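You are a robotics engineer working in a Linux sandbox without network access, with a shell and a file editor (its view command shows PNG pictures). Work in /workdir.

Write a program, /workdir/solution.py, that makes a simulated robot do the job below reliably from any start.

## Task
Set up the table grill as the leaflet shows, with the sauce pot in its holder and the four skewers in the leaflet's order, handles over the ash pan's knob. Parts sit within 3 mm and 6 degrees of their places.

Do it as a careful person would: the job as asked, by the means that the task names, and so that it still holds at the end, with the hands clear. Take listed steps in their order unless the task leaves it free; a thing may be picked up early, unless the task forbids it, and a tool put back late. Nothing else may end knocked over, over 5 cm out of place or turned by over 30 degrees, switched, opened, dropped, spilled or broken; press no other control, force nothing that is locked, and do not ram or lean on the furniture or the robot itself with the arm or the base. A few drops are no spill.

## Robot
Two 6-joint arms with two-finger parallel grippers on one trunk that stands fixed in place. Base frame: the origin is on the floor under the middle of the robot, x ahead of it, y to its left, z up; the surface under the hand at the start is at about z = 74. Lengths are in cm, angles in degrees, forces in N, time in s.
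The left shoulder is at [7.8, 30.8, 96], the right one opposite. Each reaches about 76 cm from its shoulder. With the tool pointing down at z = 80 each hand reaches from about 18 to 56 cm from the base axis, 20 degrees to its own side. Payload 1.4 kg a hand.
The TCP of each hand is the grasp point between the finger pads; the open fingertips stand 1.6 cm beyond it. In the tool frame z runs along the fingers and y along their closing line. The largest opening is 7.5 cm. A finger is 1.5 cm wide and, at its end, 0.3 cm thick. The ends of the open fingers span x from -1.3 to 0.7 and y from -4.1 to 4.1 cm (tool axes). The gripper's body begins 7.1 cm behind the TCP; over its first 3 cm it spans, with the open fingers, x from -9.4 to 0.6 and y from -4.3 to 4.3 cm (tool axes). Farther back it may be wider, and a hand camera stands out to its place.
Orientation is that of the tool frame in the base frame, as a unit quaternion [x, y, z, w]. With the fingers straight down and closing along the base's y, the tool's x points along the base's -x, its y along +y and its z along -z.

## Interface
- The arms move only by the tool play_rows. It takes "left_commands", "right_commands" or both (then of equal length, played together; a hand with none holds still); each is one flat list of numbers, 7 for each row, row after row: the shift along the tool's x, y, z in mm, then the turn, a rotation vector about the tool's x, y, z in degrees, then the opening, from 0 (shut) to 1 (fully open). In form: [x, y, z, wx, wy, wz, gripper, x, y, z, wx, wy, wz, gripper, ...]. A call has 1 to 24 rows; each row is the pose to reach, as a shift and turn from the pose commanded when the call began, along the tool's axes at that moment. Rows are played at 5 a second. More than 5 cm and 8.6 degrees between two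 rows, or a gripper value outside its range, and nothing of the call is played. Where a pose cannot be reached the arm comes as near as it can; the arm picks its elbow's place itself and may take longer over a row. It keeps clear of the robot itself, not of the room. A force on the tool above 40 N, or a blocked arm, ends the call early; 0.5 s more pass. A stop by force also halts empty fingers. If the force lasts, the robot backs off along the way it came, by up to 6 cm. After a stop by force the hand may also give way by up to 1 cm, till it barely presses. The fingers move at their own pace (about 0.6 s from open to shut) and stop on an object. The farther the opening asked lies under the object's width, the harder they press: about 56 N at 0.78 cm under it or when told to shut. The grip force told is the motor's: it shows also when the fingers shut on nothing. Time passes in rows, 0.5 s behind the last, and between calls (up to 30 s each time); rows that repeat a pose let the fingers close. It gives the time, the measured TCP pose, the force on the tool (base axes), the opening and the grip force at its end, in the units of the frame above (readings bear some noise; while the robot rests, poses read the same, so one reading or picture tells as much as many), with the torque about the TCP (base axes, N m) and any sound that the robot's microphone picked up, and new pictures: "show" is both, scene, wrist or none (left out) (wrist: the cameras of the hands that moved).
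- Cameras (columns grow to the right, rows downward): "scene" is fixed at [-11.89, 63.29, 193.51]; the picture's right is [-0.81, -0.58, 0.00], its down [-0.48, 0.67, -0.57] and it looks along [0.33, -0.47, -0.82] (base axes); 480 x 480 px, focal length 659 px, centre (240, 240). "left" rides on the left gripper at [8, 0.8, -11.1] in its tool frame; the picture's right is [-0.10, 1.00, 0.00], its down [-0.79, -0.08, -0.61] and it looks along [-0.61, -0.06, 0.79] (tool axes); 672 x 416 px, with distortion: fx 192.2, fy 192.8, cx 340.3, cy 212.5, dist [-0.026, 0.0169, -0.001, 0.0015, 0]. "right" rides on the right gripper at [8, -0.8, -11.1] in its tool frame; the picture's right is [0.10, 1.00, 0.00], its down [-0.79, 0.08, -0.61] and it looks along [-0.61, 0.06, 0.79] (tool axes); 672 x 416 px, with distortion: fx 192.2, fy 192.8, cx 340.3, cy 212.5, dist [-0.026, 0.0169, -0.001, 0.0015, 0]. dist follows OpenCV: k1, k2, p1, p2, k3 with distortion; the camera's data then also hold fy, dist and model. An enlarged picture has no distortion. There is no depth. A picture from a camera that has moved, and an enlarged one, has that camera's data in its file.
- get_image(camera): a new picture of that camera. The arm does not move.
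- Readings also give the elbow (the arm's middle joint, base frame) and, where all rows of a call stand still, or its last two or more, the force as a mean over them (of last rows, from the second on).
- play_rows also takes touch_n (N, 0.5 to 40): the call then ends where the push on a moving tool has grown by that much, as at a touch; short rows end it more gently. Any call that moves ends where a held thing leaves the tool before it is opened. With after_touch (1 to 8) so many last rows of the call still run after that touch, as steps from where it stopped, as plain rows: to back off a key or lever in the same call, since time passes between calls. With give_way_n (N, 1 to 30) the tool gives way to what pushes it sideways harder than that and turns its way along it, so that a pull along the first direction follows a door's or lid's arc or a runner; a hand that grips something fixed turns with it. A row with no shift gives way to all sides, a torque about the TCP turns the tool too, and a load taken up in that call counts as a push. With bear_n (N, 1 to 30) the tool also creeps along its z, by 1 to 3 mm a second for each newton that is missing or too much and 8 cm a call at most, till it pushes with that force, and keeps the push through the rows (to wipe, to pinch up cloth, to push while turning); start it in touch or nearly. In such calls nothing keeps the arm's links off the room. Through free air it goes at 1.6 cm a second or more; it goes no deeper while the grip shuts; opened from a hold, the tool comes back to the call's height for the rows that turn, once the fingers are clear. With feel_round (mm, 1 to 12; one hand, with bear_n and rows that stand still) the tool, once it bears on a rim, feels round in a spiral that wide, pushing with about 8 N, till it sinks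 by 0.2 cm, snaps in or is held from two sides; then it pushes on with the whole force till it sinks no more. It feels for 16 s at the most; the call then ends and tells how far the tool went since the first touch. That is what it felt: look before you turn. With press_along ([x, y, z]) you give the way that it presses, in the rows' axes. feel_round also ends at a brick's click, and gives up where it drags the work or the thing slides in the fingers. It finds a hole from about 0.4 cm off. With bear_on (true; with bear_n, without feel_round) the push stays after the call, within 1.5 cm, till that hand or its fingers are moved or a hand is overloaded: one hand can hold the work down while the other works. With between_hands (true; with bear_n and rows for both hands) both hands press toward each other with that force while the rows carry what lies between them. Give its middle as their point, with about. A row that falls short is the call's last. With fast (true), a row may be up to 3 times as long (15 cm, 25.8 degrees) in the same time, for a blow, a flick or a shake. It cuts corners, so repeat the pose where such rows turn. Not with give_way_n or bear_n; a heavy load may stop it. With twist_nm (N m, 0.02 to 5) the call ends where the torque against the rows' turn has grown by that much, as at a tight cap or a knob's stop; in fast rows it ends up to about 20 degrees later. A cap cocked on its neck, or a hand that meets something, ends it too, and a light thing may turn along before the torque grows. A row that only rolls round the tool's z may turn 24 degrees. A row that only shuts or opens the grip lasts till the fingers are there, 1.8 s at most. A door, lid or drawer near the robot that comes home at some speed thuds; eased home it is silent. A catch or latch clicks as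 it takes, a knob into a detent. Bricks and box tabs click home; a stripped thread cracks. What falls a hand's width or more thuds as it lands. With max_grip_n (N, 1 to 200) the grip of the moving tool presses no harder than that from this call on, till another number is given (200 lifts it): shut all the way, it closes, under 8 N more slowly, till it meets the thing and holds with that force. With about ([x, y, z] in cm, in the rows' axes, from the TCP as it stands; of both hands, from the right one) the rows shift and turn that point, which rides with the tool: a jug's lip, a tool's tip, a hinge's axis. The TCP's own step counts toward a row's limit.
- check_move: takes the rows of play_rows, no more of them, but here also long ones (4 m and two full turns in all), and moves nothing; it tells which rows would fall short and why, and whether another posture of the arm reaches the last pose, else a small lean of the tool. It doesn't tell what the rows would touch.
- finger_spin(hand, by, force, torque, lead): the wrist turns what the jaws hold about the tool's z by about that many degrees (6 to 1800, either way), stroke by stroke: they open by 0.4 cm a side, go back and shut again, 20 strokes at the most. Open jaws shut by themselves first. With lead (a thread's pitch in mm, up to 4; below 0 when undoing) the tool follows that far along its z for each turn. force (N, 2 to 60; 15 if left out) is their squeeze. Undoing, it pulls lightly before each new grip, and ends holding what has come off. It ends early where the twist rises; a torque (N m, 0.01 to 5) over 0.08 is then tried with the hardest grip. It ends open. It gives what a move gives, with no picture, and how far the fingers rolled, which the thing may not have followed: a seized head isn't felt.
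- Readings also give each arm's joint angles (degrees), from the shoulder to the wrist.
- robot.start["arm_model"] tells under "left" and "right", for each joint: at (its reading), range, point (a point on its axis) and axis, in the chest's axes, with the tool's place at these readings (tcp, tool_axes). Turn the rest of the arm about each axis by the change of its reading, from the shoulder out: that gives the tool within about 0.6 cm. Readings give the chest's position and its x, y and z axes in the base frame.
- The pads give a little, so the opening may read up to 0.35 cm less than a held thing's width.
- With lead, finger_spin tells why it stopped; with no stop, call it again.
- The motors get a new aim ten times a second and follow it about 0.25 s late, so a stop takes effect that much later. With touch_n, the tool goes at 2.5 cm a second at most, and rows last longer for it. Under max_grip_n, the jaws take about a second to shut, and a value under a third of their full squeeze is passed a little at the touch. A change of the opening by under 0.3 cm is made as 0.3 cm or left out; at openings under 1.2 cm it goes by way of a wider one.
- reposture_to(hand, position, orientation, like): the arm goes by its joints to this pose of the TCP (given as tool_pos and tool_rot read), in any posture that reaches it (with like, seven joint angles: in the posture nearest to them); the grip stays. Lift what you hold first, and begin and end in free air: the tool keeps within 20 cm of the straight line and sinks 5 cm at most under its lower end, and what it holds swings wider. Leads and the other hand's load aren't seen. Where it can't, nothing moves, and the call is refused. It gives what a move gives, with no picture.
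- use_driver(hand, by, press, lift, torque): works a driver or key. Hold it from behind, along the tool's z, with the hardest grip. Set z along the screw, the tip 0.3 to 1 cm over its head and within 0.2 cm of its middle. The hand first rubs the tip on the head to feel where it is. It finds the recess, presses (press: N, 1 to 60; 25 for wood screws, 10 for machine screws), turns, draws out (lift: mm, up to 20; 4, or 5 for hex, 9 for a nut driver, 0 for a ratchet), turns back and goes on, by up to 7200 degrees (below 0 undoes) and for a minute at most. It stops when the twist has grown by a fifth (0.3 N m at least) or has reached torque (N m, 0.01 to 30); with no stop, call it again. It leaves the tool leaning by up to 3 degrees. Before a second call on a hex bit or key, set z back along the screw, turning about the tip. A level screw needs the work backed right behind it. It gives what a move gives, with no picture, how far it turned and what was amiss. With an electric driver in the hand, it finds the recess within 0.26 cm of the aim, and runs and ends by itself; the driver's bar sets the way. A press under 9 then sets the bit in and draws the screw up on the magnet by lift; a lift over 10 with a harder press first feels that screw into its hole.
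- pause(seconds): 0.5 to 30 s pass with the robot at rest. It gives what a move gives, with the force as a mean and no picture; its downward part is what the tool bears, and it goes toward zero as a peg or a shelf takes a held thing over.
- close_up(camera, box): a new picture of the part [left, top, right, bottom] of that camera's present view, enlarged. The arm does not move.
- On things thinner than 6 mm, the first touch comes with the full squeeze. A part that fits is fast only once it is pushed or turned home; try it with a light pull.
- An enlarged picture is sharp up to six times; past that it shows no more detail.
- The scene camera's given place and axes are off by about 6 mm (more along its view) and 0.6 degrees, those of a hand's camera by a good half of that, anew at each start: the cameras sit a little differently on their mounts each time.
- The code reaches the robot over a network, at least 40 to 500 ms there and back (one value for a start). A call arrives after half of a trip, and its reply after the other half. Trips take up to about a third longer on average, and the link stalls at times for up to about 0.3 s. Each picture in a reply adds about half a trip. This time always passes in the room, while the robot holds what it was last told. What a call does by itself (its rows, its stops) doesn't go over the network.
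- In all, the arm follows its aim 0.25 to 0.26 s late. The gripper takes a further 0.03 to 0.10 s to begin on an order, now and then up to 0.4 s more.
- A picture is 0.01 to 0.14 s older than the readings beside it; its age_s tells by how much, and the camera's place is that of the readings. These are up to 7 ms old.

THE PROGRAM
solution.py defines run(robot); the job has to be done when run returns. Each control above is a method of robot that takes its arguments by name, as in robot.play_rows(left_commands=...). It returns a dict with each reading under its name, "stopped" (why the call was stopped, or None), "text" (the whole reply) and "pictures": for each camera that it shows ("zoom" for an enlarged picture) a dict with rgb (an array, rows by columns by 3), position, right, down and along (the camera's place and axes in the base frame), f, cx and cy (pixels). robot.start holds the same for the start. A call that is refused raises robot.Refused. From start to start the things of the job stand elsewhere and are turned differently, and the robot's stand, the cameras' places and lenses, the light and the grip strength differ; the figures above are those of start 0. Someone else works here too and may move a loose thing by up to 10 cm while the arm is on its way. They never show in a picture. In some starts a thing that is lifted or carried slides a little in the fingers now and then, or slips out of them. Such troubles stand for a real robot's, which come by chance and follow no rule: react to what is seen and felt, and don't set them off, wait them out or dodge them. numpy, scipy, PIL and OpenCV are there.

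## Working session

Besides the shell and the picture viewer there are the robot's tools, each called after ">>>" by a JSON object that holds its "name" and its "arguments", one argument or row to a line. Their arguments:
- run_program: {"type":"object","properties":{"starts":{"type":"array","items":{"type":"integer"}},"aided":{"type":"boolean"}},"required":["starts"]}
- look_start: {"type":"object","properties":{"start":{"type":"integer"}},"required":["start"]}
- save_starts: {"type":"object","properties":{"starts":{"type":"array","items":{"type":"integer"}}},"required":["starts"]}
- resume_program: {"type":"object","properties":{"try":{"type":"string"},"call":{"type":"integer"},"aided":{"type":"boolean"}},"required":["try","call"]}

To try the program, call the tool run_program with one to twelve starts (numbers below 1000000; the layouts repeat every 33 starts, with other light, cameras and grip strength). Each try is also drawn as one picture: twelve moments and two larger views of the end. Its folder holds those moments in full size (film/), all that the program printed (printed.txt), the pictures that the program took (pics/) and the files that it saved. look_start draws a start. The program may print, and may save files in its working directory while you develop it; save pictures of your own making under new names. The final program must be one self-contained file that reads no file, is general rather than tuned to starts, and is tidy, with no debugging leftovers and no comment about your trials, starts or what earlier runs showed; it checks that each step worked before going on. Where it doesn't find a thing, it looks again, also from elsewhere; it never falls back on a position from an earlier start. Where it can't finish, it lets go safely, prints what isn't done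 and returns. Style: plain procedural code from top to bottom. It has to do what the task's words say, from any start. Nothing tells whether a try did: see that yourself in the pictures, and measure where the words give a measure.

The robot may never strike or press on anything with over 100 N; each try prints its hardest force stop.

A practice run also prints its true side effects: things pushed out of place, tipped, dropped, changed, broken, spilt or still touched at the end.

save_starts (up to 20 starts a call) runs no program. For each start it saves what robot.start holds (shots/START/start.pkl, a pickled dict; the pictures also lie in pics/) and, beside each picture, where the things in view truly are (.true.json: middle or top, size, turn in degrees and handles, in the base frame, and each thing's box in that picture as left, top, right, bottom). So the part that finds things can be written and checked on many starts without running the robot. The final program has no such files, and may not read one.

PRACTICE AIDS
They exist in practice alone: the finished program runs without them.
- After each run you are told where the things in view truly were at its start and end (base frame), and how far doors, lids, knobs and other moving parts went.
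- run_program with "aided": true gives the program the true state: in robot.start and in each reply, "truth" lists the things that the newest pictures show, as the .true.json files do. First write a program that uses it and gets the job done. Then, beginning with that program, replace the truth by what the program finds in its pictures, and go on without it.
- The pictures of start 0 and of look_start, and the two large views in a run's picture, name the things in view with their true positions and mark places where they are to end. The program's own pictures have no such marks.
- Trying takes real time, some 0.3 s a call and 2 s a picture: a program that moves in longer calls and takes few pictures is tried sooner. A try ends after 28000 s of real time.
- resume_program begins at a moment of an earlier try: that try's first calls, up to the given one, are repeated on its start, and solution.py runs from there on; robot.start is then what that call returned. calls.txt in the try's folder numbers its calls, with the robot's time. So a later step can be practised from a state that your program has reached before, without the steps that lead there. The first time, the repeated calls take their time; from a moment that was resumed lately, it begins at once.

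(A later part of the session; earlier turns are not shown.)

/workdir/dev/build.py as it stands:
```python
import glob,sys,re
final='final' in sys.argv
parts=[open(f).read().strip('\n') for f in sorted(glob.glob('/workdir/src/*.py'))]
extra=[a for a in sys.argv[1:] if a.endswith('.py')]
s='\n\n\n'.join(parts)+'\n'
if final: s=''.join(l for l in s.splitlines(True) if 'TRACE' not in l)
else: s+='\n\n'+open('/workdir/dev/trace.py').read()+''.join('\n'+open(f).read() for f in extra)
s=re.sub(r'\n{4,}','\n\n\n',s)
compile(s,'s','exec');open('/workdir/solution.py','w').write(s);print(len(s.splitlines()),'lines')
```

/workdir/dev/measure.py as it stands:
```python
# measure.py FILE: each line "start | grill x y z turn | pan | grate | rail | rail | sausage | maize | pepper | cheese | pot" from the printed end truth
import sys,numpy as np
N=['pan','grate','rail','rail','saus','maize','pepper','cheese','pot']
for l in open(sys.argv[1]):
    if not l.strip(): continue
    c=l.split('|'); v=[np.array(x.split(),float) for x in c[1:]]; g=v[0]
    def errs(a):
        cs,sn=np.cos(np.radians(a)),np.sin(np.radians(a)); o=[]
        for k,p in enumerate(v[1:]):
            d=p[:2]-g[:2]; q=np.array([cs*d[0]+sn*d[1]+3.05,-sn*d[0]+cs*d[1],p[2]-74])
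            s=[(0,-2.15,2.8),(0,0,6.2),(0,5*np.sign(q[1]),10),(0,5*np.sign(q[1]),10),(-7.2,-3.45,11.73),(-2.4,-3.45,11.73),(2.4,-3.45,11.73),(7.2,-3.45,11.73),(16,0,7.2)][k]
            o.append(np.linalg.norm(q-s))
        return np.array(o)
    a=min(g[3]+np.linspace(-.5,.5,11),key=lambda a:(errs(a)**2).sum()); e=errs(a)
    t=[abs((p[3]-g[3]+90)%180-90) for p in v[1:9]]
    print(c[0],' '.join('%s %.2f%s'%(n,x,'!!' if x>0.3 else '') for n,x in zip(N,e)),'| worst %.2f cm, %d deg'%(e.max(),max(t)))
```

View /workdir/runs/050_start370/film.png

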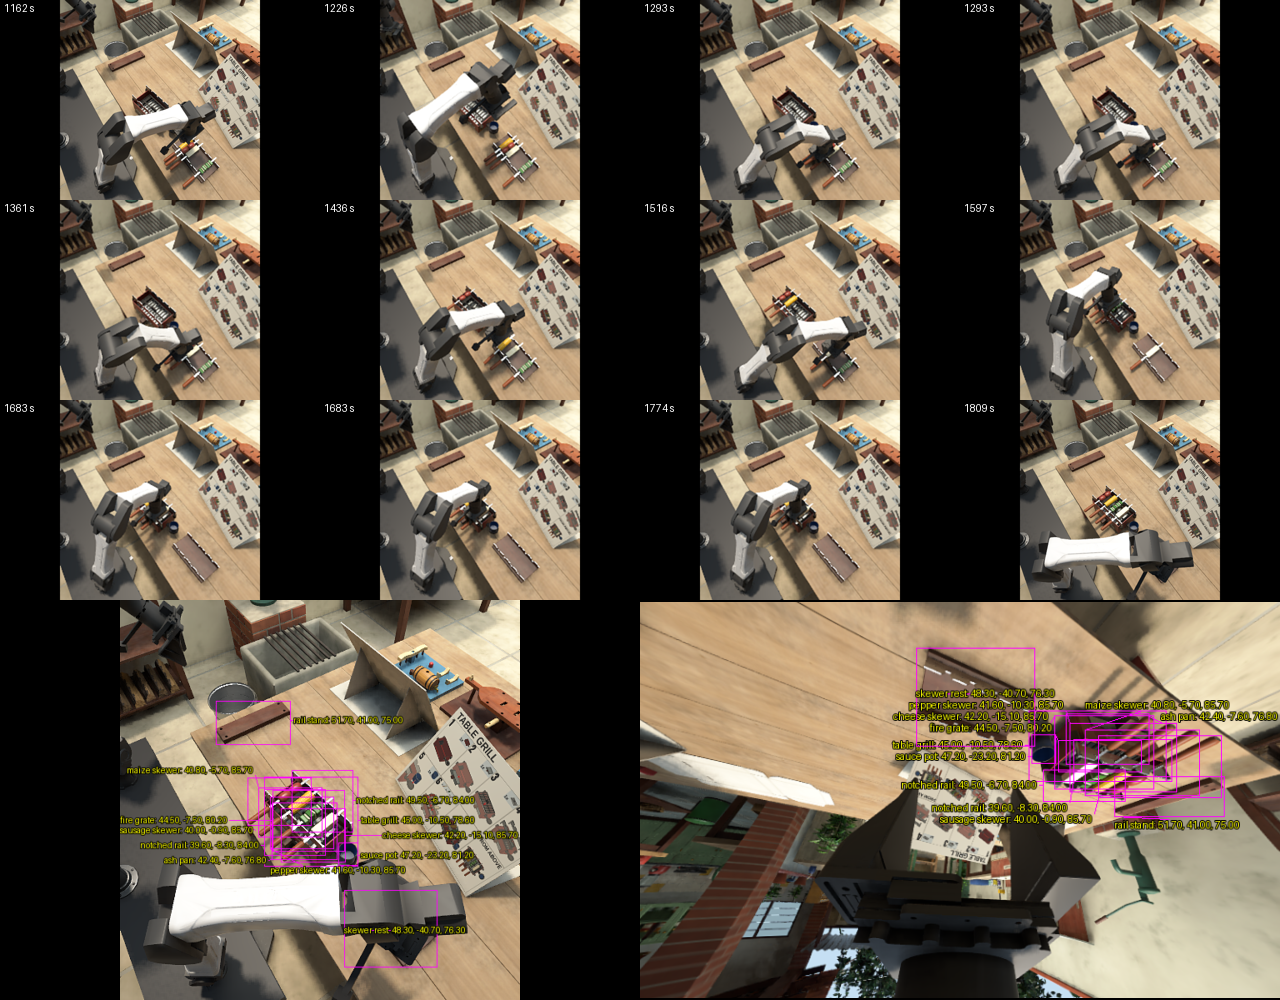

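```bash
cd /workdir && echo "370r|45.0 -10.5 78.6 -81|42.4 -7.6 76.8 -81|44.5 -7.5 80.2 -81|49.5 -6.7 84.0 -81|39.6 -8.3 84.0 -81|40.0 -0.9 85.7 99|40.8 -5.7 85.7 -81|41.6 -10.3 85.7 -81|42.2 -15.1 85.7 -81|47.2 -23.2 81.2 -117" > /tmp/m50.txt && python3 dev/measure.py /tmp/m50.txt
python3 dev/build.py final && cp solution.py dev/final_v4.py && cp -r src dev/src_bak16 && diff dev/final_v3.py solution.py; echo "long lines: $(awk 'length>140' solution.py | wc -l)"; grep -cE "TRACE|truth|pickle|open\(" solution.py; sed -n 1,21p solution.py
```

```text
370r pan 0.23 grate 0.02 rail 0.05 rail 0.03 saus 0.05 maize 0.08 pepper 0.15 cheese 0.07 pot 0.18 | worst 0.23 cm, 0 deg
2539 lines
1169,1174c1169,1180
<     """The cost of each hand's each grasp on a thing as it stands; of a held thing, only the present grasp is to be had."""
<     hand = job.on[name]
<     if hand not in SIDE:
<         return grasp_costs(job, name, where(job, name)[None], surroundings(standing(job, [name, *leave])))[..., 0] + job.setbacks[name]
<     costs = np.full(job.setbacks[name].shape, np.inf)
<     costs[list(SIDE).index(hand), job.grasp[hand]["number"]] = 0
---
>     """The cost of each hand's each grasp on a thing as it stands; of a held thing, only the present grasp is to be had.
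> 
>     Where a skewer has fallen so close to others that there is no room, the thin fingertips may nudge their round handles apart.
>     """
>     hand, costs = job.on[name], np.full(job.setbacks[name].shape, np.inf)
>     if hand in SIDE:
>         costs[list(SIDE).index(hand), job.grasp[hand]["number"]] = 0
>         return costs
>     for nudge, loose in enumerate([(), FOODS] if name in FOODS else [()]):
>         if not np.isfinite(costs.min()):
>             grids = surroundings(standing(job, [name, *leave, *loose]))
>             costs = grasp_costs(job, name, where(job, name)[None], grids)[..., 0] + job.setbacks[name] + 3 * nudge
long lines: 0
0
"""Set up the table grill as its leaflet shows: ash pan, grate, both rails, sauce pot, then the skewers in the printed order.

The things are found and followed by fitting their shapes to the edges in the hand cameras' pictures. The same fits tell where
each hand truly is, so every grasp and every placing is corrected by sight, and looked at again before the next step begins.
"""
import itertools
from types import SimpleNamespace

import cv2
import numpy as np
from scipy.sparse import csr_matrix
from scipy.sparse.csgraph import dijkstra
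from scipy.spatial.transform import Rotation

TABLE = 74.0
SIDE = {"left": 1.0, "right": -1.0}
OTHER = {"left": "right", "right": "left"}
UP = np.array([0.0, 0.0, 1.0])


# ---------------------------------------------------------------- poses (4 x 4 matrices; cm, degrees)
```

>>> {"name": "run_program", "arguments": {
  "starts": [357,358,359,360,361,362,363,364,365,366,367,368]
}}

```text
start 357: the program ran to its end; ended at 1279 s after 579 calls; force stops 0; side effects: none; picture: runs/051_start357/film.png
truly, at the start (base frame, cm): table grill middle [47.0, -12.5, 78.6], turned -161.0 degrees; ash pan middle [36.6, 10.4, 75.4], turned 82.0 degrees; fire grate middle [53.5, 11.0, 75.6], turned -90.0 degrees; notched rail middle [41.9, 32.7, 77.4], turned 18.0 degrees; notched rail middle [43.3, 28.5, 77.4], turned 18.0 degrees; sausage skewer middle [36.1, -53.1, 77.3], turned -79.0 degrees; maize skewer middle [34.3, -43.7, 77.3], turned -79.0 degrees; pepper skewer middle [37.0, -57.8, 77.3], turned -79.0 degrees; cheese skewer middle [35.2, -48.4, 77.3], turned -79.0 degrees; sauce pot middle [51.6, -32.4, 76.2], turned -96.0 degrees; rail stand middle [42.6, 30.6, 75.0], turned -72.0 degrees; skewer rest middle [39.0, -50.1, 76.3], turned -79.0 degrees
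truly, at the end (base frame, cm): table grill middle [44.6, -14.2, 78.6], turned -40.0 degrees; ash pan middle [41.0, -14.0, 76.8], turned -40.0 degrees; fire grate middle [42.3, -12.2, 80.2], turned -40.0 degrees; notched rail middle [45.3, -8.5, 84.0], turned -40.0 degrees; notched rail middle [39.0, -16.1, 84.0], turned -40.0 degrees; sausage skewer middle [34.4, -10.3, 85.8], turned -40.0 degrees; maize skewer middle [38.1, -13.3, 85.8], turned -40.0 degrees; pepper skewer middle [41.9, -16.4, 85.8], turned -40.0 degrees; cheese skewer middle [45.6, -19.4, 85.8], turned -40.0 degrees; sauce pot middle [54.7, -22.4, 81.2], turned -137.0 degrees; skewer rest middle [39.0, -50.0, 76.3], turned -79.0 degrees; rail stand middle [42.1, 30.5, 75.0], turned -72.0 degrees
The grill is set up.

start 358: the program ran to its end; ended at 1321 s after 612 calls; force stops 0; side effects: none; picture: runs/051_start358/film.png
truly, at the start (base frame, cm): table grill middle [46.1, -14.0, 78.6], turned -87.0 degrees; ash pan middle [40.5, 17.5, 75.4], turned -100.0 degrees; fire grate middle [65.2, 11.1, 75.6], turned -96.0 degrees; notched rail middle [52.4, 36.4, 77.4], turned 2.0 degrees; notched rail middle [52.5, 32.1, 77.4], turned 2.0 degrees; sausage skewer middle [36.7, -47.5, 77.3], turned -104.0 degrees; maize skewer middle [56.9, -20.1, 75.4], turned 179.0 degrees; pepper skewer middle [35.6, -52.2, 77.3], turned -104.0 degrees; cheese skewer middle [37.9, -42.8, 77.3], turned -104.0 degrees; sauce pot middle [30.5, -14.5, 76.2], turned -116.0 degrees; skewer rest middle [40.6, -46.0, 76.3], turned -104.0 degrees; rail stand middle [52.4, 34.3, 75.0], turned -88.0 degrees
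truly, at the end (base frame, cm): table grill middle [46.3, -3.0, 78.6], turned -89.0 degrees; ash pan middle [44.1, -0.1, 76.8], turned -89.0 degrees; fire grate middle [46.3, -0.1, 80.2], turned -89.0 degrees; notched rail middle [51.3, 0.0, 84.0], turned -89.0 degrees; notched rail middle [41.2, -0.1, 84.0], turned -89.0 degrees; sausage skewer middle [42.6, 7.1, 85.7], turned -89.0 degrees; maize skewer middle [42.7, 2.3, 85.7], turned -89.0 degrees; pepper skewer middle [42.9, -2.4, 85.7], turned -89.0 degrees; cheese skewer middle [42.7, -7.2, 85.7], turned -89.0 degrees; sauce pot middle [46.6, -15.9, 81.2], turned -72.0 degrees; skewer rest middle [40.6, -46.0, 76.3], turned -104.0 degrees; rail stand middle [51.6, 34.2, 75.0], turned -88.0 degrees
The grill is set up.

start 359: the program ran to its end; ended at 1393 s after 636 calls; force stops 0; side effects: none; picture: runs/051_start359/film.png
truly, at the start (base frame, cm): table grill middle [55.2, -22.2, 78.6], turned -95.0 degrees; ash pan middle [36.4, 6.7, 75.4], turned -177.0 degrees; fire grate middle [61.4, 11.5, 75.6], turned 176.0 degrees; notched rail middle [49.5, 27.1, 77.4], turned -8.0 degrees; notched rail middle [48.9, 22.7, 77.4], turned -8.0 degrees; sausage skewer middle [37.3, -57.3, 77.3], turned -92.0 degrees; maize skewer middle [40.0, -33.8, 75.8], turned 4.0 degrees; pepper skewer middle [37.1, -62.1, 77.3], turned -92.0 degrees; cheese skewer middle [37.5, -52.5, 77.3], turned -92.0 degrees; sauce pot middle [31.8, -8.1, 76.2], turned 99.0 degrees; rail stand middle [49.2, 24.9, 75.0], turned -98.0 degrees; skewer rest middle [40.9, -55.0, 76.3], turned -92.0 degrees
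truly, at the end (base frame, cm): table grill middle [45.0, -13.9, 78.6], turned -59.0 degrees; ash pan middle [41.5, -12.3, 76.8], turned -59.0 degrees; fire grate middle [43.4, -11.3, 80.2], turned 121.0 degrees; notched rail middle [39.1, -13.9, 84.0], turned -59.0 degrees; notched rail middle [47.5, -8.8, 84.0], turned -59.0 degrees; sausage skewer middle [36.7, -6.8, 85.8], turned -59.0 degrees; maize skewer middle [39.1, -11.0, 85.8], turned -59.0 degrees; pepper skewer middle [41.5, -15.1, 85.8], turned -59.0 degrees; cheese skewer middle [44.0, -19.3, 85.8], turned -59.0 degrees; sauce pot middle [51.8, -25.0, 81.2], turned -156.0 degrees; skewer rest middle [40.8, -55.0, 76.3], turned -92.0 degrees; rail stand middle [48.4, 25.0, 75.0], turned -98.0 degrees
Setback: the ash pan is not seen where it was
The grill is set up.

start 360: the program ran to its end; ended at 1618 s after 613 calls; force stops 1, the hardest at 40 N; side effects: none; picture: runs/051_start360/film.png
truly, at the start (base frame, cm): table grill middle [41.0, -8.3, 78.6], turned -94.0 degrees; ash pan middle [32.8, 22.5, 75.4], turned 71.0 degrees; fire grate middle [59.0, 17.9, 75.6], turned 180.0 degrees; notched rail middle [43.9, 42.7, 77.4], turned -7.0 degrees; notched rail middle [43.4, 38.4, 77.4], turned -7.0 degrees; sausage skewer middle [40.3, -45.9, 77.3], turned -90.0 degrees; maize skewer middle [40.2, -36.3, 77.3], turned -90.0 degrees; pepper skewer middle [40.3, -50.7, 77.3], turned -90.0 degrees; cheese skewer middle [40.3, -41.1, 77.3], turned -90.0 degrees; sauce pot middle [55.4, -0.1, 76.2], turned 177.0 degrees; rail stand middle [43.7, 40.5, 75.0], turned -97.0 degrees; skewer rest middle [43.7, -43.5, 76.3], turned -90.0 degrees
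truly, at the end (base frame, cm): table grill middle [40.0, -10.6, 78.6], turned -33.0 degrees; ash pan middle [36.5, -10.8, 76.8], turned -33.0 degrees; fire grate middle [37.5, -9.0, 80.2], turned 147.0 degrees; notched rail middle [34.7, -13.1, 84.0], turned -33.0 degrees; notched rail middle [40.1, -4.7, 84.0], turned -33.0 degrees; sausage skewer middle [29.5, -7.9, 85.7], turned -33.0 degrees; maize skewer middle [33.5, -10.6, 85.7], turned -33.0 degrees; pepper skewer middle [37.7, -13.2, 85.7], turned -33.0 degrees; cheese skewer middle [41.8, -15.7, 85.7], turned -33.0 degrees; sauce pot middle [51.0, -17.5, 81.2], turned -114.0 degrees; skewer rest middle [43.7, -43.5, 76.3], turned -90.0 degrees; rail stand middle [43.6, 40.5, 75.0], turned -97.0 degrees; leaflet middle [69.2, -29.8, 87.3], turned -80.0 degrees
Setback: the right arm was stopped: stopped in row 5 (right hand): the force on the tool passed its limit at 40 N (the readings are from after the stop); the commanded pose is now the measured one
Setback: the pot is not seen where it was
The grill is set up.

start 361: the program ran to its end; ended at 2930 s after 1252 calls; force stops 0; side effects: none; picture: runs/051_start361/film.png
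truly, at the start (base frame, cm): table grill middle [54.5, -13.2, 78.6], turned -71.0 degrees; ash pan middle [44.2, 19.4, 75.4], turned -157.0 degrees; fire grate middle [71.1, 15.7, 75.6], turned -154.0 degrees; notched rail middle [51.3, 39.2, 77.4], turned 6.0 degrees; notched rail middle [51.8, 34.8, 77.4], turned 6.0 degrees; sausage skewer middle [55.3, -47.1, 77.3], turned -81.0 degrees; maize skewer middle [53.8, -37.6, 77.3], turned -81.0 degrees; pepper skewer middle [56.0, -51.8, 77.3], turned -81.0 degrees; cheese skewer middle [54.6, -42.3, 77.3], turned -81.0 degrees; sauce pot middle [35.8, -18.4, 76.2], turned -176.0 degrees; rail stand middle [51.6, 37.0, 75.0], turned -84.0 degrees; skewer rest middle [58.4, -44.2, 76.3], turned -81.0 degrees
truly, at the end (base frame, cm): table grill middle [46.4, -14.2, 78.6], turned -71.0 degrees; ash pan middle [43.3, -11.8, 76.8], turned -71.0 degrees; fire grate middle [45.3, -11.3, 80.2], turned 109.0 degrees; notched rail middle [50.1, -9.7, 84.0], turned -71.0 degrees; notched rail middle [40.7, -12.9, 84.0], turned -71.0 degrees; sausage skewer middle [39.9, -5.6, 85.7], turned -71.0 degrees; maize skewer middle [41.3, -10.1, 85.7], turned -71.0 degrees; pepper skewer middle [42.9, -14.8, 85.7], turned 109.0 degrees; cheese skewer middle [44.3, -19.3, 85.7], turned -71.0 degrees; sauce pot middle [50.6, -26.5, 81.2], turned 59.0 degrees; rail stand middle [50.8, 36.9, 75.0], turned -84.0 degrees; skewer rest middle [58.3, -44.1, 76.3], turned -81.0 degrees
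Setback: the ash pan has slipped out of the fingers
Setback: the sausage has slipped out of the fingers
Setback: the fingers did not get the grill
Setback: the fingers did not get the grill
Setback: the maize has slipped out of the fingers
Setback: the pepper has slipped out of the fingers
Setback: the pepper has slipped out of the fingers
Setback: the pepper has slipped out of the fingers
Setback: the fingers do not get round the pepper
The grill is set up.

start 362: the program ran to its end; ended at 1407 s after 616 calls; force stops 0; side effects: none; picture: runs/051_start362/film.png
truly, at the start (base frame, cm): table grill middle [46.4, -13.8, 78.6], turned -89.0 degrees; ash pan middle [41.0, 15.2, 75.4], turned -7.0 degrees; fire grate middle [66.5, 4.8, 75.6], turned 113.0 degrees; notched rail middle [51.4, 37.3, 77.4], turned -13.0 degrees; notched rail middle [50.5, 33.0, 77.4], turned -13.0 degrees; sausage skewer middle [44.6, -45.9, 77.3], turned -85.0 degrees; maize skewer middle [43.8, -36.4, 77.3], turned -85.0 degrees; pepper skewer middle [45.0, -50.7, 77.3], turned -85.0 degrees; cheese skewer middle [44.2, -41.1, 77.3], turned -85.0 degrees; sauce pot middle [34.7, -8.2, 76.2], turned -90.0 degrees; rail stand middle [50.9, 35.1, 75.0], turned -103.0 degrees; skewer rest middle [47.8, -43.2, 76.3], turned -85.0 degrees; leaflet middle [72.8, -31.9, 87.3], turned -93.0 degrees
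truly, at the end (base frame, cm): table grill middle [47.2, -13.9, 78.6], turned -71.0 degrees; ash pan middle [44.2, -11.8, 76.8], turned -71.0 degrees; fire grate middle [46.3, -11.0, 80.2], turned 109.0 degrees; notched rail middle [51.0, -9.3, 84.0], turned -71.0 degrees; notched rail middle [41.6, -12.6, 84.0], turned -71.0 degrees; sausage skewer middle [40.7, -5.3, 85.7], turned -70.0 degrees; maize skewer middle [42.0, -9.9, 85.7], turned -70.0 degrees; pepper skewer middle [43.7, -14.4, 85.7], turned -70.0 degrees; cheese skewer middle [45.3, -18.8, 85.7], turned -70.0 degrees; sauce pot middle [51.7, -26.1, 81.2], turned -22.0 degrees; rail stand middle [49.8, 35.1, 75.0], turned -103.0 degrees; skewer rest middle [47.8, -43.2, 76.3], turned -85.0 degrees
The grill is set up.

start 363: the program ran to its end; ended at 1333 s after 625 calls; force stops 0; side effects: none; picture: runs/051_start363/film.png
truly, at the start (base frame, cm): table grill middle [45.3, -13.5, 78.6], turned -89.0 degrees; ash pan middle [34.4, 17.0, 75.4], turned -164.0 degrees; fire grate middle [65.2, 10.8, 75.6], turned 103.0 degrees; notched rail middle [35.1, 35.5, 77.4], turned 3.0 degrees; notched rail middle [35.3, 31.1, 77.4], turned 3.0 degrees; sausage skewer middle [42.1, -46.2, 77.3], turned -79.0 degrees; maize skewer middle [40.3, -36.7, 77.3], turned -79.0 degrees; pepper skewer middle [43.0, -50.9, 77.3], turned -79.0 degrees; cheese skewer middle [41.2, -41.4, 77.3], turned -79.0 degrees; sauce pot middle [28.0, -3.9, 76.2], turned 14.0 degrees; rail stand middle [35.2, 33.3, 75.0], turned -87.0 degrees; skewer rest middle [45.0, -43.2, 76.3], turned -79.0 degrees; leaflet middle [70.2, -38.1, 87.3], turned -88.0 degrees
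truly, at the end (base frame, cm): table grill middle [46.2, -13.2, 78.6], turned -69.0 degrees; ash pan middle [43.1, -11.0, 76.8], turned -69.0 degrees; fire grate middle [45.1, -10.3, 80.2], turned -69.0 degrees; notched rail middle [49.9, -8.6, 84.0], turned -69.0 degrees; notched rail middle [40.5, -12.1, 84.0], turned -69.0 degrees; sausage skewer middle [39.4, -4.8, 85.7], turned -70.0 degrees; maize skewer middle [41.1, -9.3, 85.7], turned -70.0 degrees; pepper skewer middle [42.7, -13.8, 85.7], turned -70.0 degrees; cheese skewer middle [44.5, -18.4, 85.7], turned -70.0 degrees; sauce pot middle [50.9, -25.3, 81.2], turned 20.0 degrees; rail stand middle [34.8, 33.3, 75.0], turned -87.0 degrees; skewer rest middle [45.0, -43.2, 76.3], turned -79.0 degrees
The grill is set up.

start 364: the program ran to its end; ended at 1513 s after 644 calls; force stops 0; side effects: none; picture: runs/051_start364/film.png
truly, at the start (base frame, cm): table grill middle [48.1, -8.3, 78.6], turned 6.0 degrees; ash pan middle [43.5, 12.2, 75.4], turned -78.0 degrees; fire grate middle [65.5, 13.6, 75.6], turned -171.0 degrees; notched rail middle [52.1, 32.6, 77.4], turned -12.0 degrees; notched rail middle [51.2, 28.3, 77.4], turned -12.0 degrees; sausage skewer middle [46.4, -53.2, 77.3], turned -92.0 degrees; maize skewer middle [46.7, -43.6, 77.3], turned -92.0 degrees; pepper skewer middle [46.3, -58.0, 77.3], turned -92.0 degrees; cheese skewer middle [46.6, -48.4, 77.3], turned -92.0 degrees; sauce pot middle [47.8, -20.9, 76.2], turned -95.0 degrees; rail stand middle [51.6, 30.4, 75.0], turned -102.0 degrees; skewer rest middle [49.9, -50.9, 76.3], turned -92.0 degrees
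truly, at the end (base frame, cm): table grill middle [43.6, -3.5, 78.6], turned -57.0 degrees; ash pan middle [40.0, -2.0, 76.8], turned -57.0 degrees; fire grate middle [41.9, -0.9, 80.2], turned 123.0 degrees; notched rail middle [46.1, 1.8, 84.0], turned -57.0 degrees; notched rail middle [37.8, -3.7, 84.0], turned -57.0 degrees; sausage skewer middle [35.1, 3.2, 85.7], turned -57.0 degrees; maize skewer middle [37.7, -0.8, 85.7], turned -57.0 degrees; pepper skewer middle [40.3, -4.9, 85.7], turned -57.0 degrees; cheese skewer middle [43.0, -8.8, 85.7], turned -57.0 degrees; sauce pot middle [50.8, -14.4, 81.2], turned -70.0 degrees; skewer rest middle [49.9, -50.9, 76.3], turned -92.0 degrees; rail stand middle [51.1, 30.5, 75.0], turned -102.0 degrees
Setback: the ash pan is not seen where it was
Setback: the grate is not seen where it was
Setback: the maize is not seen where it was
The grill is set up.

start 365: the program ran to its end; ended at 1648 s after 627 calls; force stops 0; side effects: none; picture: runs/051_start365/film.png
truly, at the start (base frame, cm): table grill middle [53.3, -22.7, 78.6], turned 4.0 degrees; ash pan middle [44.7, 9.1, 75.4], turned -75.0 degrees; fire grate middle [70.0, 7.5, 75.6], turned -160.0 degrees; notched rail middle [48.6, 28.9, 77.4], turned -8.0 degrees; notched rail middle [48.0, 24.5, 77.4], turned -8.0 degrees; sausage skewer middle [46.5, -60.6, 77.3], turned -98.0 degrees; maize skewer middle [47.8, -51.0, 77.3], turned -98.0 degrees; pepper skewer middle [45.8, -65.3, 77.3], turned -98.0 degrees; cheese skewer middle [47.1, -55.8, 77.3], turned -98.0 degrees; sauce pot middle [52.3, -38.8, 76.2], turned -128.0 degrees; rail stand middle [48.3, 26.7, 75.0], turned -98.0 degrees; skewer rest middle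 [50.2, -58.6, 76.3], turned -98.0 degrees
truly, at the end (base frame, cm): table grill middle [47.7, -18.4, 78.6], turned -58.0 degrees; ash pan middle [44.4, -17.1, 76.8], turned -58.0 degrees; fire grate middle [46.2, -15.8, 80.2], turned 122.0 degrees; notched rail middle [50.3, -13.1, 84.0], turned -58.0 degrees; notched rail middle [41.8, -18.4, 84.0], turned -58.0 degrees; sausage skewer middle [39.4, -11.4, 85.7], turned -58.0 degrees; maize skewer middle [41.8, -15.5, 85.7], turned -59.0 degrees; pepper skewer middle [44.3, -19.5, 85.7], turned -58.0 degrees; cheese skewer middle [46.9, -23.7, 85.7], turned -58.0 degrees; sauce pot middle [54.5, -29.4, 81.2], turned -162.0 degrees; rail stand middle [47.5, 26.8, 75.0], turned -98.0 degrees; skewer rest middle [50.2, -58.6, 76.3], turned -98.0 degrees
Setback: the maize has slipped out of the fingers
Setback: the grill is not seen where it was
The grill is set up.

start 366: the program ran to its end; ended at 1243 s after 588 calls; force stops 0; side effects: none; picture: runs/051_start366/film.png
truly, at the start (base frame, cm): table grill middle [45.7, -3.5, 78.6], turned 178.0 degrees; ash pan middle [34.6, 27.5, 75.4], turned 179.0 degrees; fire grate middle [55.8, 25.7, 75.6], turned 8.0 degrees; notched rail middle [40.7, 46.9, 77.4], turned 6.0 degrees; notched rail middle [41.1, 42.5, 77.4], turned 6.0 degrees; sausage skewer middle [40.4, -38.3, 77.3], turned -121.0 degrees; maize skewer middle [45.2, -30.0, 77.3], turned -121.0 degrees; pepper skewer middle [37.9, -42.4, 77.3], turned -121.0 degrees; cheese skewer middle [42.8, -34.1, 77.3], turned -121.0 degrees; sauce pot middle [38.6, 10.2, 76.2], turned 7.0 degrees; rail stand middle [40.9, 44.7, 75.0], turned -84.0 degrees; skewer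 rest middle [44.6, -37.9, 76.3], turned -121.0 degrees
truly, at the end (base frame, cm): table grill middle [45.8, -9.8, 78.6], turned -60.0 degrees; ash pan middle [42.4, -8.2, 76.8], turned -60.0 degrees; fire grate middle [44.3, -7.2, 80.2], turned -60.0 degrees; notched rail middle [40.0, -9.7, 84.0], turned -60.0 degrees; notched rail middle [48.6, -4.7, 84.0], turned -60.0 degrees; sausage skewer middle [37.6, -2.7, 85.7], turned -60.0 degrees; maize skewer middle [40.0, -6.8, 85.7], turned -60.0 degrees; pepper skewer middle [42.4, -11.0, 85.7], turned -60.0 degrees; cheese skewer middle [44.8, -15.1, 85.7], turned -60.0 degrees; sauce pot middle [52.4, -21.0, 81.2], turned -67.0 degrees; rail stand middle [40.6, 44.6, 75.0], turned -84.0 degrees; skewer rest middle [44.6, -37.9, 76.3], turned -121.0 degrees
The grill is set up.

start 367: the program ran to its end; ended at 1456 s after 645 calls; force stops 0; side effects: none; picture: runs/051_start367/film.png
truly, at the start (base frame, cm): table grill middle [50.6, -23.6, 78.6], turned 82.0 degrees; ash pan middle [42.8, 4.4, 75.4], turned -80.0 degrees; fire grate middle [64.3, 3.2, 75.6], turned -9.0 degrees; notched rail middle [50.0, 23.5, 77.4], turned 0.0 degrees; notched rail middle [50.1, 19.1, 77.4], turned 0.0 degrees; sausage skewer middle [38.4, -57.3, 77.3], turned -88.0 degrees; maize skewer middle [38.0, -47.7, 77.3], turned -88.0 degrees; pepper skewer middle [38.6, -62.1, 77.3], turned -88.0 degrees; cheese skewer middle [38.2, -52.5, 77.3], turned -88.0 degrees; sauce pot middle [37.7, -15.6, 76.2], turned 89.0 degrees; rail stand middle [50.0, 21.3, 75.0], turned -90.0 degrees; skewer rest middle [41.7, -54.8, 76.3], turned -88.0 degrees
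truly, at the end (base frame, cm): table grill middle [48.5, -21.8, 78.6], turned -59.0 degrees; ash pan middle [45.2, -20.4, 76.8], turned -59.0 degrees; fire grate middle [47.0, -19.2, 80.2], turned -59.0 degrees; notched rail middle [51.2, -16.6, 84.0], turned -59.0 degrees; notched rail middle [42.7, -21.7, 84.0], turned -59.0 degrees; sausage skewer middle [40.2, -14.7, 85.7], turned -59.0 degrees; maize skewer middle [42.7, -18.8, 85.7], turned -60.0 degrees; pepper skewer middle [45.3, -22.9, 85.7], turned -59.0 degrees; cheese skewer middle [47.6, -27.0, 85.7], turned -59.0 degrees; sauce pot middle [55.3, -32.9, 81.2], turned -142.0 degrees; skewer rest middle [41.7, -54.8, 76.3], turned -88.0 degrees; rail stand middle [47.8, 21.6, 75.0], turned -90.0 degrees
Setback: the grate is not seen where it was
The grill is set up.

start 368: the program ran to its end; ended at 1468 s after 600 calls; force stops 0; side effects: none; picture: runs/051_start368/film.png
truly, at the start (base frame, cm): table grill middle [43.3, -11.4, 78.6], turned -92.0 degrees; ash pan middle [39.9, 16.4, 75.4], turned -96.0 degrees; fire grate middle [62.8, 14.6, 75.6], turned -168.0 degrees; notched rail middle [41.8, 34.4, 77.4], turned -7.0 degrees; notched rail middle [41.2, 30.0, 77.4], turned -7.0 degrees; sausage skewer middle [40.5, -49.4, 77.3], turned -72.0 degrees; maize skewer middle [37.5, -40.3, 77.3], turned -72.0 degrees; pepper skewer middle [42.0, -54.0, 77.3], turned -72.0 degrees; cheese skewer middle [39.0, -44.8, 77.3], turned -72.0 degrees; sauce pot middle [30.0, -12.1, 76.2], turned -90.0 degrees; rail stand middle [41.5, 32.2, 75.0], turned -97.0 degrees; skewer rest middle [43.0, -46.0, 76.3], turned -72.0 degrees; leaflet middle [66.3, -40.8, 87.3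], turned -94.0 degrees
truly, at the end (base frame, cm): table grill middle [49.1, -11.7, 78.6], turned -73.0 degrees; ash pan middle [46.1, -9.3, 76.8], turned -73.0 degrees; fire grate middle [48.2, -8.9, 80.2], turned 108.0 degrees; notched rail middle [53.0, -7.4, 84.0], turned -73.0 degrees; notched rail middle [43.4, -10.3, 84.0], turned -73.0 degrees; sausage skewer middle [42.8, -3.0, 85.7], turned -73.0 degrees; maize skewer middle [44.2, -7.6, 85.7], turned -73.0 degrees; pepper skewer middle [45.4, -12.2, 85.7], turned -72.0 degrees; cheese skewer middle [47.0, -16.7, 85.7], turned -73.0 degrees; sauce pot middle [53.1, -24.1, 81.2], turned -115.0 degrees; skewer rest middle [43.0, -46.1, 76.3], turned -72.0 degrees; rail stand middle [40.7, 32.2, 75.0], turned -97.0 degrees; leaflet middle [66.3, -40.8, 87.3], turned -94.0 degrees
Setback: the ash pan is not seen where it was
The grill is set up.
```

```bash
cd /workdir && cat > /tmp/m51.txt <<'E'
357|44.6 -14.2 78.6 -40|41.0 -14.0 76.8 -40|42.3 -12.2 80.2 -40|45.3 -8.5 84.0 -40|39.0 -16.1 84.0 -40|34.4 -10.3 85.8 -40|38.1 -13.3 85.8 -40|41.9 -16.4 85.8 -40|45.6 -19.4 85.8 -40|54.7 -22.4 81.2 -137
358|46.3 -3.0 78.6 -89|44.1 -0.1 76.8 -89|46.3 -0.1 80.2 -89|51.3 0.0 84.0 -89|41.2 -0.1 84.0 -89|42.6 7.1 85.7 -89|42.7 2.3 85.7 -89|42.9 -2.4 85.7 -89|42.7 -7.2 85.7 -89|46.6 -15.9 81.2 -72
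359|45.0 -13.9 78.6 -59|41.5 -12.3 76.8 -59|43.4 -11.3 80.2 121|39.1 -13.9 84.0 -59|47.5 -8.8 84.0 -59|36.7 -6.8 85.8 -59|39.1 -11.0 85.8 -59|41.5 -15.1 85.8 -59|44.0 -19.3 85.8 -59|51.8 -25.0 81.2 -156
360|40.0 -10.6 78.6 -33|36.5 -10.8 76.8 -33|37.5 -9.0 80.2 147|34.7 -13.1 84.0 -33|40.1 -4.7 84.0 -33|29.5 -7.9 85.7 -33|33.5 -10.6 85.7 -33|37.7 -13.2 85.7 -33|41.8 -15.7 85.7 -33|51.0 -17.5 81.2 -114
361|46.4 -14.2 78.6 -71|43.3 -11.8 76.8 -71|45.3 -11.3 80.2 109|50.1 -9.7 84.0 -71|40.7 -12.9 84.0 -71|39.9 -5.6 85.7 -71|41.3 -10.1 85.7 -71|42.9 -14.8 85.7 109|44.3 -19.3 85.7 -71|50.6 -26.5 81.2 59
362|47.2 -13.9 78.6 -71|44.2 -11.8 76.8 -71|46.3 -11.0 80.2 109|51.0 -9.3 84.0 -71|41.6 -12.6 84.0 -71|40.7 -5.3 85.7 -70|42.0 -9.9 85.7 -70|43.7 -14.4 85.7 -70|45.3 -18.8 85.7 -70|51.7 -26.1 81.2 -22
363|46.2 -13.2 78.6 -69|43.1 -11.0 76.8 -69|45.1 -10.3 80.2 -69|49.9 -8.6 84.0 -69|40.5 -12.1 84.0 -69|39.4 -4.8 85.7 -70|41.1 -9.3 85.7 -70|42.7 -13.8 85.7 -70|44.5 -18.4 85.7 -70|50.9 -25.3 81.2 20
364|43.6 -3.5 78.6 -57|40.0 -2.0 76.8 -57|41.9 -0.9 80.2 123|46.1 1.8 84.0 -57|37.8 -3.7 84.0 -57|35.1 3.2 85.7 -57|37.7 -0.8 85.7 -57|40.3 -4.9 85.7 -57|43.0 -8.8 85.7 -57|50.8 -14.4 81.2 -70
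365|47.7 -18.4 78.6 -58|44.4 -17.1 76.8 -58|46.2 -15.8 80.2 122|50.3 -13.1 84.0 -58|41.8 -18.4 84.0 -58|39.4 -11.4 85.7 -58|41.8 -15.5 85.7 -59|44.3 -19.5 85.7 -58|46.9 -23.7 85.7 -58|54.5 -29.4 81.2 -162
366|45.8 -9.8 78.6 -60|42.4 -8.2 76.8 -60|44.3 -7.2 80.2 -60|40.0 -9.7 84.0 -60|48.6 -4.7 84.0 -60|37.6 -2.7 85.7 -60|40.0 -6.8 85.7 -60|42.4 -11.0 85.7 -60|44.8 -15.1 85.7 -60|52.4 -21.0 81.2 -67
367|48.5 -21.8 78.6 -59|45.2 -20.4 76.8 -59|47.0 -19.2 80.2 -59|51.2 -16.6 84.0 -59|42.7 -21.7 84.0 -59|40.2 -14.7 85.7 -59|42.7 -18.8 85.7 -60|45.3 -22.9 85.7 -59|47.6 -27.0 85.7 -59|55.3 -32.9 81.2 -142
368|49.1 -11.7 78.6 -73|46.1 -9.3 76.8 -73|48.2 -8.9 80.2 108|53.0 -7.4 84.0 -73|43.4 -10.3 84.0 -73|42.8 -3.0 85.7 -73|44.2 -7.6 85.7 -73|45.4 -12.2 85.7 -72|47.0 -16.7 85.7 -73|53.1 -24.1 81.2 -115
E
python3 dev/measure.py /tmp/m51.txt; cmp solution.py dev/final_v4.py && cmp solution.py runs/051_start357/solution.py && echo same; ls runs/051_start361/film; python3 - <<'E'
from PIL import Image, ImageDraw
import glob
W=Image.new('RGB',(480*4,480*3))
for i,s in enumerate(range(357,369)):
    fs=sorted(glob.glob(f'/workdir/runs/051_start{s}/film/*.png'))
    sc=[f for f in fs if Image.open(f).size==(480,480)]
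    im=Image.open((sc or fs)[-1]).convert('RGB').resize((480,480))
    ImageDraw.Draw(im).text((5,5),str(s),fill=(255,255,0))
    W.paste(im,(i%4*480,i//4*480))
W.save('/tmp/ends51.png')
E
```

```text
357 pan 0.15 grate 0.08 rail 0.16 rail 0.07 saus 0.13 maize 0.16 pepper 0.09 cheese 0.12 pot 0.11 | worst 0.16 cm, 0 deg
358 pan 0.11 grate 0.16 rail 0.17 rail 0.06 saus 0.09 maize 0.09 pepper 0.07 cheese 0.24 pot 0.06 | worst 0.24 cm, 0 deg
359 pan 0.13 grate 0.02 rail 0.05 rail 0.22 saus 0.14 maize 0.15 pepper 0.23 cheese 0.22 pot 0.09 | worst 0.23 cm, 0 deg
360 pan 0.23 grate 0.08 rail 0.09 rail 0.05 saus 0.11 maize 0.06 pepper 0.11 cheese 0.16 pot 0.10 | worst 0.23 cm, 0 deg
361 pan 0.22 grate 0.12 rail 0.06 rail 0.02 saus 0.06 maize 0.10 pepper 0.12 cheese 0.18 pot 0.06 | worst 0.22 cm, 0 deg
362 pan 0.08 grate 0.11 rail 0.11 rail 0.15 saus 0.16 maize 0.15 pepper 0.05 cheese 0.16 pot 0.22 | worst 0.22 cm, 1 deg
363 pan 0.11 grate 0.05 rail 0.10 rail 0.06 saus 0.07 maize 0.07 pepper 0.05 cheese 0.12 pot 0.12 | worst 0.12 cm, 1 deg
364 pan 0.18 grate 0.06 rail 0.01 rail 0.05 saus 0.04 maize 0.05 pepper 0.08 cheese 0.07 pot 0.12 | worst 0.18 cm, 0 deg
365 pan 0.22 grate 0.09 rail 0.11 rail 0.04 saus 0.07 maize 0.13 pepper 0.19 cheese 0.06 pot 0.05 | worst 0.22 cm, 1 deg
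366 pan 0.05 grate 0.05 rail 0.06 rail 0.06 saus 0.06 maize 0.09 pepper 0.10 cheese 0.12 pot 0.07 | worst 0.12 cm, 0 deg
367 pan 0.16 grate 0.07 rail 0.02 rail 0.08 saus 0.11 maize 0.12 pepper 0.15 cheese 0.16 pot 0.13 | worst 0.16 cm, 1 deg
368 pan 0.14 grate 0.11 rail 0.12 rail 0.02 saus 0.09 maize 0.07 pepper 0.23 cheese 0.07 pot 0.12 | worst 0.23 cm, 1 deg
same
00_0s.png
01_91s.png
02_171s.png
03_267s.png
04_418s.png
05_646s.png
06_987s.png
07_1219s.png
08_1511s.png
09_1865s.png
10_2424s.png
11_2930s.png
```

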